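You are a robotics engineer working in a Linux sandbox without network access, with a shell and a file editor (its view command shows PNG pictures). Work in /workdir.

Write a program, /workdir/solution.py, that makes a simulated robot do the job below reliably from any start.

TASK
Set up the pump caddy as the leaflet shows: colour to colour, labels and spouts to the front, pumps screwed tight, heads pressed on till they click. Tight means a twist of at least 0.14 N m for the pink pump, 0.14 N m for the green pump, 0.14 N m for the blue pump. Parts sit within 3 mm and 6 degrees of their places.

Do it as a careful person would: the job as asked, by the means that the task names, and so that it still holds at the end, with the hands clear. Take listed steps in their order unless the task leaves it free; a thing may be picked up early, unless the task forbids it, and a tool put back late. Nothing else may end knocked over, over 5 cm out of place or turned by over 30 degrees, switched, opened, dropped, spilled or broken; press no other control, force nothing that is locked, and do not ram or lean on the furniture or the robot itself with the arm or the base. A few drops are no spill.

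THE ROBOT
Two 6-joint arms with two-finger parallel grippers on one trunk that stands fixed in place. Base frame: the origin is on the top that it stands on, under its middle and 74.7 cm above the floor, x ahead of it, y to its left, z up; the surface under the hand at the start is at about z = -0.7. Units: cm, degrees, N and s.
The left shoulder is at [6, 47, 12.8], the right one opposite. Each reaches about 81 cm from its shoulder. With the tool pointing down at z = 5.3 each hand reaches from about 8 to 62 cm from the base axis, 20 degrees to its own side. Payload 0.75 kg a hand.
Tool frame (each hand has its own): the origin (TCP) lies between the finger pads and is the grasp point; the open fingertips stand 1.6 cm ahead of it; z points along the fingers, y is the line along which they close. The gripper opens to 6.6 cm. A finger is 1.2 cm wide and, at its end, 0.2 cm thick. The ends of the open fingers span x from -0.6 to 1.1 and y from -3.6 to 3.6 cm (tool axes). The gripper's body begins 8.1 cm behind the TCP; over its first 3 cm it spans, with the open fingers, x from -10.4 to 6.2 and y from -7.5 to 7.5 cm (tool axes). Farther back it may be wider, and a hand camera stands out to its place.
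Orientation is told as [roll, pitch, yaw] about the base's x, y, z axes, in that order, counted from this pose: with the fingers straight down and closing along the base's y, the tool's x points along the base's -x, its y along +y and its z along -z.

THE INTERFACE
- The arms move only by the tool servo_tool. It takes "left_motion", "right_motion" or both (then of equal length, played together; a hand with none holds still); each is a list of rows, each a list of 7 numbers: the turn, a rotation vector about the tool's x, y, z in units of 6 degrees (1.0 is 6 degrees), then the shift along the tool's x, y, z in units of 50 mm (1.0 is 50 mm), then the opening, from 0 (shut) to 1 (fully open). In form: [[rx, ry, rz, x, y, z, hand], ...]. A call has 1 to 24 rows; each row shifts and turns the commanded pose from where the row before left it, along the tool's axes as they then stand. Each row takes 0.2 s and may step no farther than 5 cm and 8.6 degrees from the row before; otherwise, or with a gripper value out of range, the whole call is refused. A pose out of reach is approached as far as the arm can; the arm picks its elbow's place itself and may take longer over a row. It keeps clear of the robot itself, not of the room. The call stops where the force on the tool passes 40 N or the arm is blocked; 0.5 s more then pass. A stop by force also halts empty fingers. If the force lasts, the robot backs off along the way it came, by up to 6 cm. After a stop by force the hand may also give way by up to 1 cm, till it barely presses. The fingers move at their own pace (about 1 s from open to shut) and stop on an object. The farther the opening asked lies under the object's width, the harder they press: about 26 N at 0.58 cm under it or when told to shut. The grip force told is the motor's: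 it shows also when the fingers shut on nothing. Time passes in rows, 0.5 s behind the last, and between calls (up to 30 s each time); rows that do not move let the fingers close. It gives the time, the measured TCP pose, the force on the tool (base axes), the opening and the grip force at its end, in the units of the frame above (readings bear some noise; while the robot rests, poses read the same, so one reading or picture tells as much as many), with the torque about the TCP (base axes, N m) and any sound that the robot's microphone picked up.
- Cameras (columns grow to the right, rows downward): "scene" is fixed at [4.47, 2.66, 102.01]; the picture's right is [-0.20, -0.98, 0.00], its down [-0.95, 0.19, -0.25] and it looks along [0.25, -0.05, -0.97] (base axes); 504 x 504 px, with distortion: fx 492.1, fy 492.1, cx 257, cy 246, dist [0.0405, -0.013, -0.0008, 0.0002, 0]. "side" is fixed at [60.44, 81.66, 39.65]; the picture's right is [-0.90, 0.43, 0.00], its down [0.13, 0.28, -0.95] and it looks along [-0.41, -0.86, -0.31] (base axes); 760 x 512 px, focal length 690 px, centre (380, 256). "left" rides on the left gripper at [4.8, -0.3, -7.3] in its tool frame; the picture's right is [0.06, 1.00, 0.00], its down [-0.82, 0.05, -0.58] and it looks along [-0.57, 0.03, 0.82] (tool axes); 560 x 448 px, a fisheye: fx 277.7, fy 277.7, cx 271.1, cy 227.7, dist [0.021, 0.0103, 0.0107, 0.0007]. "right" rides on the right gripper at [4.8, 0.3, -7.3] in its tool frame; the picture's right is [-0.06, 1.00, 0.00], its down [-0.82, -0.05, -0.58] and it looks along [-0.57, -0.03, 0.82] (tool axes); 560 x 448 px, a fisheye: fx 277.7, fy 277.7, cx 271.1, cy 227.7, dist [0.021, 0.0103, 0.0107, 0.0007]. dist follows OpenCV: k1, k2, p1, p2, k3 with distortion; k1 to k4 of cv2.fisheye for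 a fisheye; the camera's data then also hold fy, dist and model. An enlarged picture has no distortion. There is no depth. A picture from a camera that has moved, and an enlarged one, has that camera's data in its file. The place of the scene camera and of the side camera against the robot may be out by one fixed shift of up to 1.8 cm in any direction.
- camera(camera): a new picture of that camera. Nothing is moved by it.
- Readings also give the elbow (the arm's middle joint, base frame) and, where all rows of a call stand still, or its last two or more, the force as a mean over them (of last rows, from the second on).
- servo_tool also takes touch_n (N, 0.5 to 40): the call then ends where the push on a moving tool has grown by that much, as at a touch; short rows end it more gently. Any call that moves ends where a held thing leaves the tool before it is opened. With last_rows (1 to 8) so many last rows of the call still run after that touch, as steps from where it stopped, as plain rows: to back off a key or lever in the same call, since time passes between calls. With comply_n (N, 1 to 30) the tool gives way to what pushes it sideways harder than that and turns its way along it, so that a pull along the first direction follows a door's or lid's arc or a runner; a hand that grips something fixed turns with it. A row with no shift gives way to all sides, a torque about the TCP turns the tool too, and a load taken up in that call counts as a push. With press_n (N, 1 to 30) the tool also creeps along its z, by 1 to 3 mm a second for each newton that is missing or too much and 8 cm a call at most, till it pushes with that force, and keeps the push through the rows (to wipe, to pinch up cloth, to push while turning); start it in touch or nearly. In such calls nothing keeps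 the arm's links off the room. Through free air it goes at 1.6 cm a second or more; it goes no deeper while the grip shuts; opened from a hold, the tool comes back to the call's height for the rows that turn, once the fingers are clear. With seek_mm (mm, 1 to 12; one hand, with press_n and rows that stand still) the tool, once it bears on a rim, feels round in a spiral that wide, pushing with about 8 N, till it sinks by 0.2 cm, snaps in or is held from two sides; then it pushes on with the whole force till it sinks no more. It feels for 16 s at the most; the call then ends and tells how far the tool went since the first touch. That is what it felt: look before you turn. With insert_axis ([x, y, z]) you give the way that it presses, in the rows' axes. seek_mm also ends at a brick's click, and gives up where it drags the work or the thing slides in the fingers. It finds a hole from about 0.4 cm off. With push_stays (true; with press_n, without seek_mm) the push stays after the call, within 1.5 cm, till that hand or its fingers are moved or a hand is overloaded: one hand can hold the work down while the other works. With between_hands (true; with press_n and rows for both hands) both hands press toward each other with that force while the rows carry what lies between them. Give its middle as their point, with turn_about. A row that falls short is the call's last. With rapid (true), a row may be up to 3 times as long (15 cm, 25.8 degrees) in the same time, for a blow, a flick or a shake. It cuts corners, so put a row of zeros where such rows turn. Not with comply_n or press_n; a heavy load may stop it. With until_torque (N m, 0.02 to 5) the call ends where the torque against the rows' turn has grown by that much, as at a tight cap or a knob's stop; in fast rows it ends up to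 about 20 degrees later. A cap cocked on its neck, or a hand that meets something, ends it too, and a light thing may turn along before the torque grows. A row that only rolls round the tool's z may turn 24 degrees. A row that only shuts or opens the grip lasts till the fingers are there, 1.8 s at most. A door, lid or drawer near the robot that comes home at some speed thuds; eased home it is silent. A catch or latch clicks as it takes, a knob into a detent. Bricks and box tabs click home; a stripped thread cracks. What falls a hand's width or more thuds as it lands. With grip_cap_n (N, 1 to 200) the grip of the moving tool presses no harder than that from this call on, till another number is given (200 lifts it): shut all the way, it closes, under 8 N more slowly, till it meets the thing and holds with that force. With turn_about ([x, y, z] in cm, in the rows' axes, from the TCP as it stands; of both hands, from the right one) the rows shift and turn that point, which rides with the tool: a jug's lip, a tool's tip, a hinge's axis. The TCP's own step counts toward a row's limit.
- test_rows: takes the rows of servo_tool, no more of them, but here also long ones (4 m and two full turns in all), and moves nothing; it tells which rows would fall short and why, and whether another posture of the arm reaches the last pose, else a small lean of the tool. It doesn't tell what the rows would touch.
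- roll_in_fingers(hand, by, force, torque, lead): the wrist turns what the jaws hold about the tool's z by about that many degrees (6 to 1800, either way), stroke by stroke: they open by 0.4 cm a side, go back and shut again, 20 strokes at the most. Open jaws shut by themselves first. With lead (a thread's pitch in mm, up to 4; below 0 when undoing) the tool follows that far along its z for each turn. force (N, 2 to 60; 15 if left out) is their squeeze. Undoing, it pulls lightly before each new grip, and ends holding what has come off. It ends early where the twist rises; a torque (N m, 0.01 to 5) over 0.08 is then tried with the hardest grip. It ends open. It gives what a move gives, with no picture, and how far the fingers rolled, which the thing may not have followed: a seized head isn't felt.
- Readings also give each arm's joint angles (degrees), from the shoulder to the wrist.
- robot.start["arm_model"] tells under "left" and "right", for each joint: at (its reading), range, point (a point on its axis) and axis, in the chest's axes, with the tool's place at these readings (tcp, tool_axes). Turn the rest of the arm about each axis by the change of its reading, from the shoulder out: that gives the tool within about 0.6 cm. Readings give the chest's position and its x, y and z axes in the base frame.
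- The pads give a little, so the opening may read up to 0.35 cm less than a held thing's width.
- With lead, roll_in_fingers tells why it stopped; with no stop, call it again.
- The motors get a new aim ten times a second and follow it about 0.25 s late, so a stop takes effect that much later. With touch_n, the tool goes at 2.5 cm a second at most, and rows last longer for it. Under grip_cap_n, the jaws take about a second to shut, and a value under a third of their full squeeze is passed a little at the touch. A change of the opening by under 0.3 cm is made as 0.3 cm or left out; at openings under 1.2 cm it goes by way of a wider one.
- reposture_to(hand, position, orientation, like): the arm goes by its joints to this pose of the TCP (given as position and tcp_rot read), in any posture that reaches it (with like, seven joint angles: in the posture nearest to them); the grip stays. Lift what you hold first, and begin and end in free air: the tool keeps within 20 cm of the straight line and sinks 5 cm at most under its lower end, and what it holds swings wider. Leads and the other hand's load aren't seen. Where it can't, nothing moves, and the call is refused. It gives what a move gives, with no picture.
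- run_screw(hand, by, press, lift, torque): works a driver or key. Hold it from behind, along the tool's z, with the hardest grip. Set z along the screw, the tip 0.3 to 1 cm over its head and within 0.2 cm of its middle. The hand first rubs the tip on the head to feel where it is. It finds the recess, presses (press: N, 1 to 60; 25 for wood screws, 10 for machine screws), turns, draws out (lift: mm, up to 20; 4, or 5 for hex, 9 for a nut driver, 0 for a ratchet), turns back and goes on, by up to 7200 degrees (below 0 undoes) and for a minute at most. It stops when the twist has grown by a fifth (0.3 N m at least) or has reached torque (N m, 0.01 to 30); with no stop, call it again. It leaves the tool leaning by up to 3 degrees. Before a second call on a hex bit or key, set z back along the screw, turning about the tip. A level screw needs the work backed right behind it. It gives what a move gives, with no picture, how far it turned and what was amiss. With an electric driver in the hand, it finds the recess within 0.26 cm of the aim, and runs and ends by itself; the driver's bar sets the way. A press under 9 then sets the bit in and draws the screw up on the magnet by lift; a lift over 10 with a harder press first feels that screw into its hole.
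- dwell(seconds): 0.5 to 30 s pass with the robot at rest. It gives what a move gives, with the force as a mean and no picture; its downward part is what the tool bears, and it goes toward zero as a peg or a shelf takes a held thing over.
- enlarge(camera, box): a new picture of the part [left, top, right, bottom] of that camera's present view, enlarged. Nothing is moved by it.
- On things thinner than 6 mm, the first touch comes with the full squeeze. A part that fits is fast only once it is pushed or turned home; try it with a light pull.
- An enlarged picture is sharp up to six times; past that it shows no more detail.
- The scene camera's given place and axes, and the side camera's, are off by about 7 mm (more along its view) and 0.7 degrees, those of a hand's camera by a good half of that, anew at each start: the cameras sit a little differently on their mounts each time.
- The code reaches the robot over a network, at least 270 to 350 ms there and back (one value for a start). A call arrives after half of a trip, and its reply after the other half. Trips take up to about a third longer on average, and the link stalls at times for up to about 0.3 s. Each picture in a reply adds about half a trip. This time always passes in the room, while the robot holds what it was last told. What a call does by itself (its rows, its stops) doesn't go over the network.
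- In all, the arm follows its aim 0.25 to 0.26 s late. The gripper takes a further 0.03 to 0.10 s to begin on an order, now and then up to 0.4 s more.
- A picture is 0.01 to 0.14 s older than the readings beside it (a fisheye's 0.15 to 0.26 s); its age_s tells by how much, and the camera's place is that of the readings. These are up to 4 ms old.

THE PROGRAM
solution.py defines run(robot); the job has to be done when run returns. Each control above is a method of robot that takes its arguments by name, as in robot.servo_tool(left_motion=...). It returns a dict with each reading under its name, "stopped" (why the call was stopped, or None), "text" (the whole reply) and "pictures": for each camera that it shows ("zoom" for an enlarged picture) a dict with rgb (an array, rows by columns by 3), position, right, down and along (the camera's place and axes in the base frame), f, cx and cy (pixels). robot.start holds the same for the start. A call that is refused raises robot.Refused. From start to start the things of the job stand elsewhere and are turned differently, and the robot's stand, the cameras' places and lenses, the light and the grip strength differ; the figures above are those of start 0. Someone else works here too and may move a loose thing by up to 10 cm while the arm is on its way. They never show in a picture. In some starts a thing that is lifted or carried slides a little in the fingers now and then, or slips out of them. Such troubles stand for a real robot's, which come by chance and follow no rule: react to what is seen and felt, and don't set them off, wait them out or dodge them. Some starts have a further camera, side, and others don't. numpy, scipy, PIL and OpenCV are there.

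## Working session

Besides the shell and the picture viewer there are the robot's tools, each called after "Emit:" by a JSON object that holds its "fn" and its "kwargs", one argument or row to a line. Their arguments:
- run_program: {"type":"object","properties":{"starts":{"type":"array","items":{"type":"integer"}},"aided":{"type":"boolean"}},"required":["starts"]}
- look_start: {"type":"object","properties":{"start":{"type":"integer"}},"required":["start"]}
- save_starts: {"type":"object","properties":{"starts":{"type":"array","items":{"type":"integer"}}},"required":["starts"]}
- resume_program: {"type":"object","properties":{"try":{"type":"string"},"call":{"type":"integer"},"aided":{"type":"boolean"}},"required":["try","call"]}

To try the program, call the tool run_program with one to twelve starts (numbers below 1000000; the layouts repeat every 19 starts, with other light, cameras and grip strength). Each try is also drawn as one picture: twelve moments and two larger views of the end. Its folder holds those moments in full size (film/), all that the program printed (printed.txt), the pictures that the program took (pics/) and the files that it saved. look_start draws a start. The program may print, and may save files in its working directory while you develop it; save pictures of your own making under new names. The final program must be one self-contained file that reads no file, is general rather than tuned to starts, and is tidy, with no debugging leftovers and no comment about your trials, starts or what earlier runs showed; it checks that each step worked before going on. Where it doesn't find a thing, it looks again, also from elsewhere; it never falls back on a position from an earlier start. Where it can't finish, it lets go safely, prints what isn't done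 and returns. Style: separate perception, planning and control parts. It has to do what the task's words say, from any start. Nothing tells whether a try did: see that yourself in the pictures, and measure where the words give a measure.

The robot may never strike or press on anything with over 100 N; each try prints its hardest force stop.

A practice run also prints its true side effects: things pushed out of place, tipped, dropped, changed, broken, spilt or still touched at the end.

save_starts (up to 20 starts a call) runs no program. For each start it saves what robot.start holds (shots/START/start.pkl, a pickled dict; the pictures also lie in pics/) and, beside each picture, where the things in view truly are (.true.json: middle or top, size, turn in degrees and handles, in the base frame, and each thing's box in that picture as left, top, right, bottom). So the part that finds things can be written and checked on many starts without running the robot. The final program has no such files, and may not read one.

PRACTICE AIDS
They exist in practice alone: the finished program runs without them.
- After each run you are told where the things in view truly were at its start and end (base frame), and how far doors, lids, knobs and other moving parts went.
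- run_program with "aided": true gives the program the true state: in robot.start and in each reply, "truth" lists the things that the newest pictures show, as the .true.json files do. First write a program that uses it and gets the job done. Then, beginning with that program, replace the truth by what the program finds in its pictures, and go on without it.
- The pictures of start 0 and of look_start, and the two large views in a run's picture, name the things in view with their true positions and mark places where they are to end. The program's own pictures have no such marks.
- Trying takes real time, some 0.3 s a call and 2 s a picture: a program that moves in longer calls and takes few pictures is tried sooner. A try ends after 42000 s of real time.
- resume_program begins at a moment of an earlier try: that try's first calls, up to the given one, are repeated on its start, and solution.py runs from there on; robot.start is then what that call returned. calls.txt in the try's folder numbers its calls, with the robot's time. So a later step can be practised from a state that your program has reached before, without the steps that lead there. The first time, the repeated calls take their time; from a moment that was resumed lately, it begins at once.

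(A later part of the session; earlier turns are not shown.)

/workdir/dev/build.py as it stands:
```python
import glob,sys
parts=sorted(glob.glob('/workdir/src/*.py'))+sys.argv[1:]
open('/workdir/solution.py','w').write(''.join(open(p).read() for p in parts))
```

```bash
cd /workdir && cp solution.py bak/solution_037.py; for s in 451 452 457 458; do echo == $s; grep -nE "stopped|force|left the tool|thud" runs/037_start$s/calls.txt | grep -v "until_torque\|torque" | cut -c1-260 | head -8; done; head -c 900 runs/037_start452/calls.txt; ls runs/037_start452; ls runs/037_start452/pics | wc -l; cat dev/pf.py | head -30
```

```text
== 451
== 452
== 457
== 458
1 1.0 s reposture_to
2 3.4 s servo_tool
3 4.4 s reposture_to
4 7.1 s servo_tool
5 7.4 s camera
6 8.0 s enlarge
7 8.6 s enlarge
8 9.4 s enlarge
9 10.3 s camera
10 11.2 s enlarge
11 12.2 s enlarge
12 13.5 s enlarge
13 14.4 s enlarge
14 15.4 s enlarge
15 16.3 s enlarge
16 17.3 s enlarge
17 18.3 s enlarge
18 19.3 s enlarge
19 20.2 s enlarge
20 25.9 s servo_tool
21 26.4 s camera
22 32.2 s servo_tool
23 32.6 s camera
24 38.0 s servo_tool
25 38.3 s camera
26 44.3 s servo_tool
27 49.6 s servo_tool
28 49.9 s camera
29 56.0 s servo_tool
30 61.6 s servo_tool
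31 67.2 s servo_tool
32 67.6 s camera
33 73.6 s servo_tool
34 79.2 s servo_tool
35 80.6 s servo_tool
36 81.0 s camera
37 87.2 s servo_tool
38 90.4 s servo_tool
39 94.3 s servo_tool
40 94.6 s camera
41 100.7 s servo_tool
42 101.0 s camera
43 107.0 s servo_tool
44 109.3 s servo_tool
45 109.6 s camera
46 115.6 s servo_tool
47 116.6 s servo_tool
48calls.txt
film
film.png
pics
printed.txt
solution.py
288
# replay from the picture files of a tidy run
from dv import *
import types,os
def data(run,name):
    d=json.load(open(f'/workdir/runs/{run}/pics/{name}.json')); d['rgb']=cv2.imread(f'/workdir/runs/{run}/pics/{name}.png')[...,::-1].copy(); return d
def names(run): return sorted(os.path.basename(p)[:-4] for p in glob.glob(f'/workdir/runs/{run}/pics/*.png'))
class R:
    def __init__(s,run): s.run=run; s.c=[n for n in names(run) if not n.startswith('000') and n[4:] in('scene','zoom')]
    def camera(s,**k):
        while 'scene' not in s.c[0]: s.c.pop(0)
        s.whole=data(s.run,s.c.pop(0)); s.z=[]
        while s.c and 'zoom' in s.c[0]: n=s.c.pop(0); s.z.append((n,data(s.run,n)))
        return {'pictures':{'scene':s.whole}}
    def enlarge(s,**k):
        b=k['box']; want=np.array([(b[0]+b[2])/2-s.whole['cx'],(b[1]+b[3])/2-s.whole['cy']])/s.whole['f']
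        n,d=min(s.z,key=lambda z:np.linalg.norm((np.array(z[1]['rgb'].shape[1::-1])/2-[z[1]['cx'],z[1]['cy']])/z[1]['f']-want))
        log('zoom',n); return {'pictures':{'zoom':d}}
def hand(run,name,W,white=None,width=6.6):
    p=Picture(data(run,name),white); p.pose=W.base@p.told
    st=pickle.load(open('/workdir/shots/0/start.pkl','rb')); side=name[4:]
    mount=inverse(told_tool(st,side))@Picture(st['pictures'][side]).told
    start=p.pose; best=None
    for seed in [inverse(T) for T,_ in caddy_guesses(p,W.base[:3,3])[:1]]+[np.eye(4)]:
        p.pose=seed@start
        fit=Fit(p,[W.caddy.at()],spread(1.0,3),[Thing('fingers',fingers_shape(width),p.pose@inverse(mount),seen=False)])
        if best is None or fit.support['caddy']>best[0]: best=fit.support['caddy'],p.pose
    p.pose=best[1]
    arm=types.SimpleNamespace(held=None,width=width,tool=p.pose@inverse(mount))
    eye=HandCamera(None,arm,W); eye.picture=p; eye.doubt=spread(0.1,0.2); eye.sup=best[0]
    return eye
```

View /workdir/runs/037_start458/film.png

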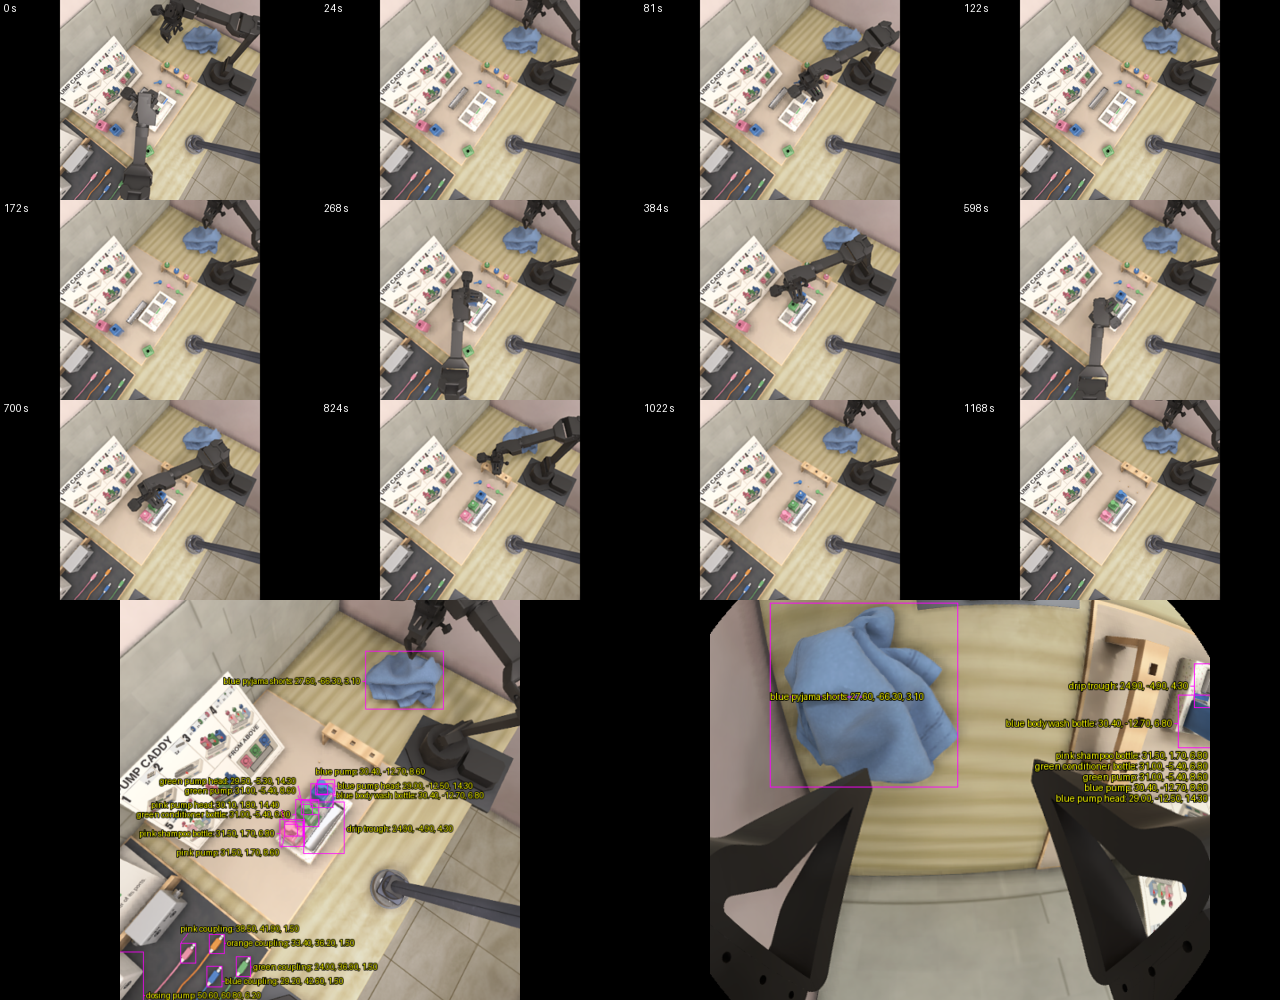

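```bash
cd /workdir && cat dev/rec.py | head -70; grep -l -iE "STOP" runs/02[6-9]*/log.txt runs/03*/log.txt | wc -l; grep -hiE "force" runs/02[6-9]*/log.txt runs/03*/log.txt | sed -E 's/^\[[0-9 ]+\] //; s/-?[0-9.]+/N/g' | cut -c1-140 | sort | uniq -c | sort -rn | head
```

```text
import pickle,traceback
class Rec:
    def __init__(s,robot): s.r=robot; s.start=robot.start; s.Refused=robot.Refused; s.log=[('start',{},dict(robot.start))]; s.truth={}; s.note(robot.start); s.t=0; globals()['REC']=s
    def note(s,o):
        for t in o.get('truth') or []: s.truth[t['name']]=t
        s.t=o.get('time_s',getattr(s,'__dict__').get('t',0))
    def __getattr__(s,n):
        def f(**k):
            try: o=getattr(s.r,n)(**k)
            except s.Refused as e: log('REFUSED',n,str(e)[:200]); raise
            s.log.append((n,k,dict(o))); s.note(o)
            if o.get('heard'): log('HEARD',o['heard'])
            return o
        return f
    def save(s):
        chunk,size,k=[],0,0
        for e in s.log+[None]:
            if e is None or size>30e6: pickle.dump(chunk,open('log%02d.pkl'%k,'wb')); chunk,size,k=[],0,k+1
            if e is not None: chunk.append(e); size+=sum(p['rgb'].nbytes for p in (e[2].get('pictures') or {}).values())+6000
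        pickle.dump(KEPT,open('kept.pkl','wb'))
np.set_printoptions(precision=2,suppress=True,linewidth=190,floatmode='fixed',sign=' ')
def rpy2R(rpy): return Rotation.from_euler('xyz',rpy,degrees=True).as_matrix()@FINGERS_DOWN
def fmt(tw): return str(tw/np.r_[1,1,1,DEG,DEG,DEG])
KEPT=[]; REC=None; LOGFILE=open('log.txt','w')
def log(*a):
    print('[%d %.0f]'%(len(REC.log)-1,REC.t) if REC else '',*a,file=LOGFILE,flush=True)
def truth_of(part):
    n={'pink bottle':'pink shampoo bottle','green bottle':'green conditioner bottle','blue bottle':'blue body wash bottle','trough':'drip trough'}.get(part.name) or part.name.replace('head','pump head')
    t=REC.truth.get(n); return t and (t['centre'],t['yaw'],t['tilt'])
def keep_picture(p,fit):
    marks=[]
    for thing,points,normals,targets,sure,trust in fit.matches:
        marks.append(np.c_[p.project(apply(thing.pose,points)),fit.misses(thing,points,normals,targets),sure])
    KEPT.append(dict(call=len(REC.log)-1 if REC else 0,told=p.told,pose=p.pose,white=p.white,marks=np.vstack(marks) if marks else np.zeros((0,4)),things=[(t.name,t.pose,t.seen) for t in fit.things],
        priors=[(n,pr,c) for (n,_,c),pr in zip(fit.free,fit.priors)]))
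_run=run
def run(robot):
    rb=Rec(robot)
    try: _run(rb)
    except Exception: log(traceback.format_exc()); print(traceback.format_exc()[-600:])
    finally: log('END'); rb.save()
63
      1 stopped stopped in row N (right hand): the force on the tool passed its limit at N N (the readings are from after the stop); the commanded p
      1 TROUBLE blue bottle the right arm was stopped on its way: stopped in row N (right hand): the force on the tool passed its limit at N N (the 
```

View /workdir/runs/037_start457/film.png

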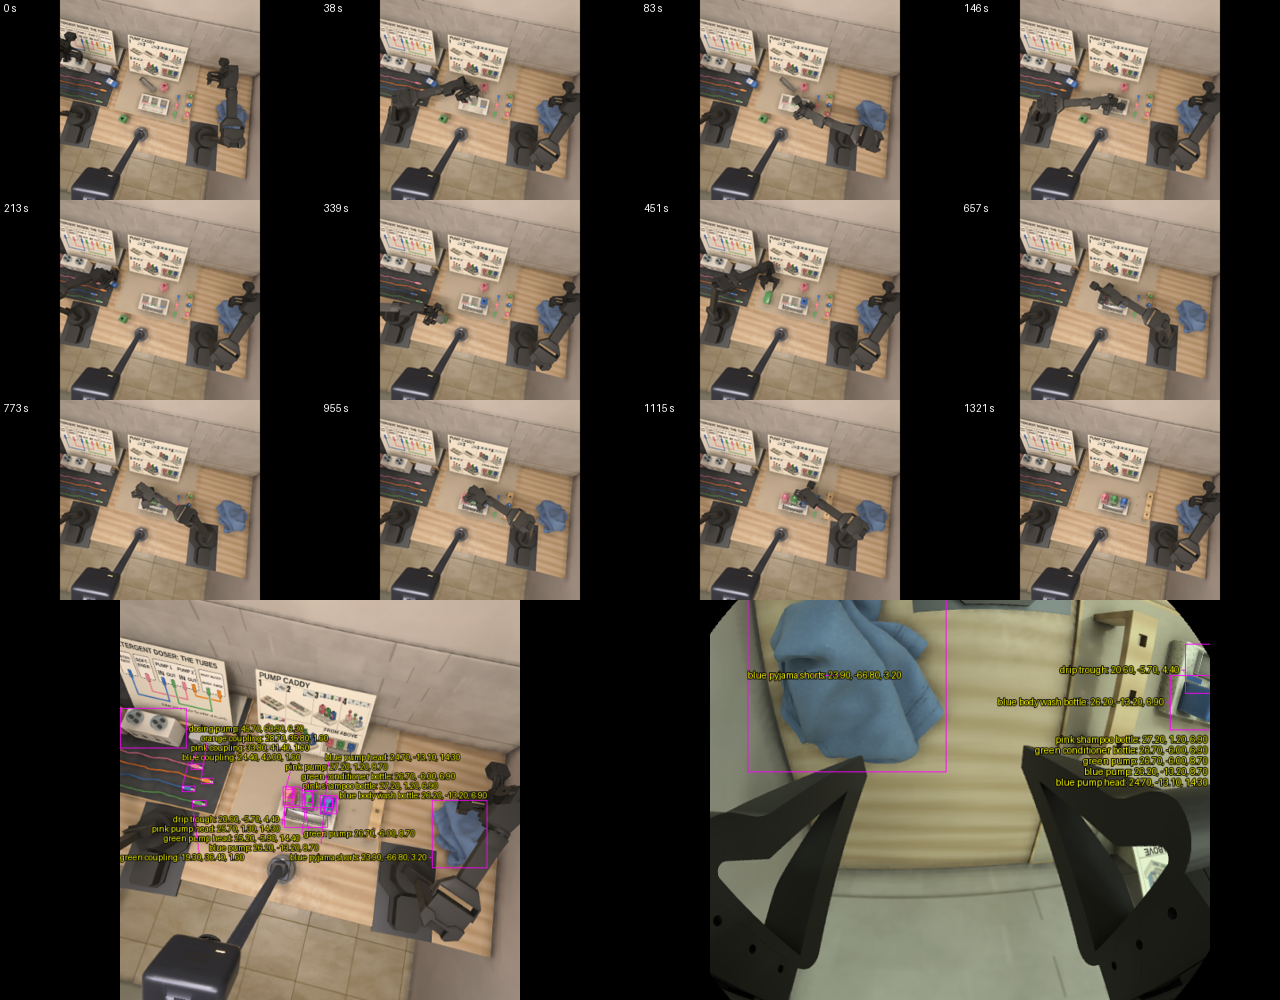

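```bash
cd /workdir && cat src/60_control.py
```

```text
# ======================================================================================
# Control
# ======================================================================================

class Friction:
    """Each joint stops short of its aim: by its sag, and by a dead band against the way that it was moving.

    Both have a fixed share and one that grows with the joint's load. They are tracked as the arm moves.
    """

    TYPICAL = [[0, 0.17, 0, 0], [0, 0.45, -0.16, 0.08], [0, 0.3, -0.09, 0.04],
               [0, 0.12, -0.5, 0.4], [0, 0.18, 0, 0.3], [0, 0.17, 0, 0]]
    DOUBT = [[0.15, 0.08, 0, 0], [0.3, 0.2, 0.03, 0.03], [0.3, 0.2, 0.03, 0.03],
             [0.1, 0.08, 0.3, 0.3], [0.12, 0.1, 0.3, 0.3], [0.15, 0.08, 0, 0]]
    DRIFT = np.array([[0.12, 0.03], [0.25, 0.15], [0.25, 0.12], [0.1, 0.04], [0.15, 0.05], [0.15, 0.03]])

    def __init__(self):
        self.state = np.array(self.TYPICAL, float)
        self.covariance = np.array([np.diag(doubt) ** 2 for doubt in self.DOUBT])

    @staticmethod
    def terms(ways, torques):
        return np.c_[np.ones(6), ways, torques, ways * abs(torques)]

    def lead(self, ways, torques):
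        return (self.terms(ways, torques) * self.state).sum(1)

    def learn(self, ways, torques, lags, travel):
        self.covariance[:, [0, 1], [0, 1]] += (self.DRIFT * np.clip(travel / 25, 0.3, 1.0)) ** 2
        for joint in np.flatnonzero(ways):
            h, P = self.terms(ways, torques)[joint], self.covariance[joint]
            gain = P @ h / (h @ P @ h + 0.12 ** 2)
            self.state[joint] += gain * np.clip(lags[joint] - h @ self.state[joint], -1.2, 1.2)
            self.covariance[joint] = P - np.outer(gain, h @ P)
        self.state[:, [1, 3]] = np.maximum(self.state[:, [1, 3]], [0.03, 0.0])


def told_tool(reply, side):
    turn = Rotation.from_euler("xyz", reply[side + "_tcp_rot"], degrees=True).as_matrix()
    return pose(turn @ FINGERS_DOWN, reply[side + "_position"])


class Arm:
    """One arm with its hand. Poses are the tool's true ones, in the world."""

    ROW_SHIFT, ROW_TURN, ROW_ROLL, ROWS = 4.8, 8.3 * DEG, 23.0, 24
    COARSENESS = [1.5, 4.0, 2.0, 0.7, 0.7, 0.3]  # how loath each joint is to be used for a small correction
    STIFFNESS = np.array([0.75, 4.6, 4.0, 0.18, 0.65, 0.18])  # N m for each degree that a joint is held back
    MOST_GIVE = 6.0  # degrees by which a joint may be held back in pressing
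    CALLS_PER_RESET = 14
    STRETCHED = 24.0  # the elbow's reading below which the arm is all but straight
    FAR_OUT = 42.0  # and below which a brisk move reads as a large force on the tool

    def __init__(self, robot, side):
        self.robot, self.side = robot, side
        self.kinematics = Kinematics(robot.start, side)
        self.told_mount = inverse(told_tool(robot.start, side)) @ Picture(robot.start["pictures"][side]).told
        self.calibration = Calibration(self.kinematics, np.eye(4), self.told_mount)
        self.friction = Friction()
        self.aim = told_tool(robot.start, side)  # where the motors are told to put the tool, in the base frame
        self.aim_age = math.inf  # rows add to the aim, so it is known less well with each call
        self.opening = FULL_OPENING
        self.correction = np.eye(4)  # from the calibrated pose to the one that the last picture showed
        self.held, self.hold, self.grip = None, None, None  # the part in the fingers, its pose in the tool's frame
        self.clicked, self.emptied = False, False  # since the fingers last moved: a click heard, the load lost
        self.read(robot.start)

    def read(self, reply):
        q = np.array(reply[self.side + "_joint angles"])[Kinematics.JOINTS]
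        self.q = self.kinematics.refine(q, told_tool(reply, self.side))
        self.width = reply[self.side + "_width"]
        self.twist = reply[self.side + "_wrist_torque"][2]  # against screwing down
        self.clicked |= bool(re.search("snap|click", str(reply.get("heard"))))
        self.emptied |= "left the tool" in str(reply.get("stopped"))
        self.reply = reply  # DEV
        return reply.get("stopped")

    def tool_at(self, q):
        return self.correction @ self.calibration.tool(q)

    @property
    def tool(self):
        return self.tool_at(self.q)

    @property
    def load(self):
        """The pose of the held part."""
        return self.tool @ self.hold

    @property
    def grips_load(self):
        return abs(self.width + 0.15 - self.grip.width) < 0.5 and not self.emptied

    @property
    def shoulder(self):
        return apply(self.calibration.base, self.kinematics.shoulder)

    @property
    def rolled(self):
        """How far the wrist stands turned in the way that screws down, in degrees."""
        return self.q @ self.kinematics.roll

    def solve(self, target):
        return self.calibration.solve(inverse(self.correction) @ target)

    def rates(self, q, point):
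        """The twist at a point of the tool's frame for each degree of each joint."""
        tool, axes = self.tool_at(q), np.kron(np.eye(2), self.calibration.base[:3, :3])
        return carrying(tool[:3, 3], apply(tool, point)) @ axes @ self.kinematics.jacobian(q)[1]

    def torques(self, q):
        return self.kinematics.torques(q, self.held.mass if self.held else 0.0)

    def lead(self, q, ways):
        return self.friction.lead(ways, self.torques(q))

    # ---- commands to the robot

    def forget_aim(self):
        self.aim_age = math.inf

    def reposture(self, q):
        """Sets the motors' aim anew, to a posture nearby; to be done in free air."""
        aim = self.kinematics.forward(q + self.lead(q, np.zeros(6)))
        turn = Rotation.from_matrix(aim[:3, :3] @ FINGERS_DOWN).as_euler("xyz", degrees=True)
        with contextlib.suppress(self.robot.Refused):
            self.read(self.robot.reposture_to(hand=self.side, position=aim[:3, 3].tolist(), orientation=turn.tolist(),
                                              like=np.insert(q, 2, 0.0).tolist()))
            self.aim, self.aim_age = aim, 0

    def play(self, moves, **options):
        """Plays moves of the tool in its own axes, one a row. Tells why it stopped, if it did."""
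        for first in range(0, len(moves), self.ROWS):
            batch = moves[first:first + self.ROWS]
            rows = [np.r_[rot_vector(T[:3, :3]) / (6 * DEG), T[:3, 3] / 5, self.opening / FULL_OPENING].tolist()
                    for T in batch]
            try:
                stopped = self.read(self.robot.servo_tool(**{self.side + "_motion": rows}, **options))
            except self.robot.Refused as refusal:
                raise Trouble(f"a move of the {self.side} arm was refused: {refusal}") from None
            self.aim, self.aim_age = rigid(functools.reduce(np.matmul, batch, self.aim)), self.aim_age + 1
            if stopped:
                log("stopped", stopped[:150])
                self.aim, self.aim_age = self.kinematics.forward(self.q), math.inf
                return stopped
        return None

    def send(self, aims):
        """Plays aims of the tool in the base frame, one a row where they are near enough."""
        steps = [self.aim]
        for end in aims:
            last = steps[-1]
            twist = twist_between(last, end)
            count = math.ceil(max(np.linalg.norm(twist[:3]) / self.ROW_SHIFT,
                                  np.linalg.norm(twist[3:]) / self.ROW_TURN, 1e-6))
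            steps += [nudged(last, twist * (k + 1) / count) for k in range(count)]
        return self.play([inverse(a) @ b for a, b in zip(steps, steps[1:])])

    def roll(self, degrees, pace=ROW_ROLL, **options):
        """Turns the last joint alone, by `pace` degrees a row at most."""
        count = math.ceil(max(abs(degrees), 1e-6) / pace)
        return self.play([pose(rot(Z * degrees * DEG / count))] * count, **options)

    def set_opening(self, opening):
        self.opening, self.clicked, self.emptied = opening, False, False
        self.play([np.eye(4)])

    # ---- moves

    def follow(self, path, free=True):
        """Leads the joints along a path, one posture a row, each ahead by what its friction takes."""
        aims, ways, turned_at, start = [], np.zeros(6), self.q.copy(), self.q
        for q in path:
            moved = q - turned_at
            ways = np.where(abs(moved) > 0.06, np.sign(moved), ways)
            turned_at = np.where((abs(moved) > 0.06) | (moved * ways > 0), q, turned_at)
            aims.append(q + self.lead(q, ways))
        stopped = self.send([self.kinematics.forward(q) for q in aims + aims[-1:] * 2])
        if free and not stopped:
            self.friction.learn(ways, self.torques(self.q), aims[-1] - self.q, abs(self.q - start).max())
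        return stopped

    def travel(self, route):
        """Moves the joints evenly from posture to posture, easing off at each."""
        if self.q[2] < self.STRETCHED < route[0][2]:  # led by rows, a straight elbow might fold the wrong way
            step = route[0] - self.q
            self.reposture(self.q + step * min(1.0, (self.STRETCHED + 10 - self.q[2]) / step[2]))
        elif self.aim_age > self.CALLS_PER_RESET:
            self.reposture(self.q)
        path, last = [], self.q
        for q in route:
            shift, turn = stride(self, last, q)
            pace = (0.7 if self.held else 0.95) * (0.6 if min(last[2], q[2]) < self.FAR_OUT else 1.0)
            rows = max(shift / self.ROW_SHIFT, turn / self.ROW_TURN) / pace
            speeds = np.minimum(np.minimum(np.arange(1, rows + 3), np.arange(1, rows + 3)[::-1]), 2.5)
            path += [last + (q - last) * share for share in np.cumsum(speeds) / speeds.sum()]
            last = q
        stopped = self.follow(path)
        if stopped:
            raise Trouble(f"the {self.side} arm was stopped on its way: {stopped}")

    def straight(self, target, step):
        """Postures that lead the tool straight to the target, `step` apart."""
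        start = self.tool
        twist = twist_between(start, target)
        count = math.ceil(max(np.linalg.norm(twist[:3]), 15 * np.linalg.norm(twist[3:]), 1e-6) / step)
        path = [self.solve(nudged(start, twist * (k + 1) / count)) for k in range(count)]
        if any(q is None or np.any(q < self.kinematics.limits[:, 0]) or np.any(q > self.kinematics.limits[:, 1])
               for q in path) or abs(np.diff([self.q] + path, axis=0)).max() > 25:
            raise Trouble(f"the {self.side} arm cannot reach there")
        return path

    def move(self, target, step=1.2):
        stopped = self.follow(self.straight(target, step))
        if stopped:
            raise Trouble(f"the {self.side} hand was stopped: {stopped}")

    def push(self, target, step=0.5):
        """Moves straight towards a target that the tool may not get to. Gives by how much it fell short."""
        way = unit(target[:3, 3] - self.tool[:3, 3])
        self.follow(self.straight(target, step), free=False)
        log("push left", fmt(twist_between(self.tool, target)), "F", self.reply[self.side + "_contact_force"], "w", self.width)
        return way @ (target[:3, 3] - self.tool[:3, 3])

    def press(self, target, force, point):
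        """Bears straight down with a force (N) at a point of the tool's frame, keeping the tool over the target."""
        q = self.straight(shifted(target, Z * (self.tool[2, 3] - target[2, 3])), 5.0)[-1]
        give = -force * self.rates(q, point)[2] / (100 * DEG) / self.STIFFNESS
        give /= max(1.0, abs(give).max() / self.MOST_GIVE)
        aim = self.kinematics.forward(q + give + self.lead(q, np.clip((q + give - self.q) / 0.1, -1, 1)))
        stopped = self.send([blend(self.aim, aim, share) for share in (0.4, 0.7, 1.0, 1.0)])
        log("press %.0f left" % force, fmt(twist_between(self.tool, target)), "F", self.reply[self.side + "_contact_force"], "give", give, self.reply.get("heard", ""))
        return stopped

    def relax(self):
        """Takes the push off whatever the hand touches."""
        self.follow([self.q], free=False)

    def settle(self, target, point=(0, 0, 0), shift=0.06, turn=0.7 * DEG, tries=5):
        """Corrects the last small error as it shows at a point of the tool's frame, best with the finest joints."""
        allowed = np.r_[shift, shift, 0.22, np.broadcast_to(turn, 3)]
        for n in range(tries + 1):
            tool = self.tool
            miss = carrying(tool[:3, 3], apply(tool, point)) @ twist_between(tool, target) / allowed
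            if abs(miss).max() < 1 or n == tries:
                break
            J = self.rates(self.q, point) / allowed[:, None]
            self.follow([self.q + np.linalg.solve(J.T @ J + np.diag(self.COARSENESS) ** 2, J.T @ miss)])
        log("settled", n, fmt(miss * allowed))
```

```bash
cd /workdir && python3 dev/build.py dev/rec.py
```

```text
(no output)
```

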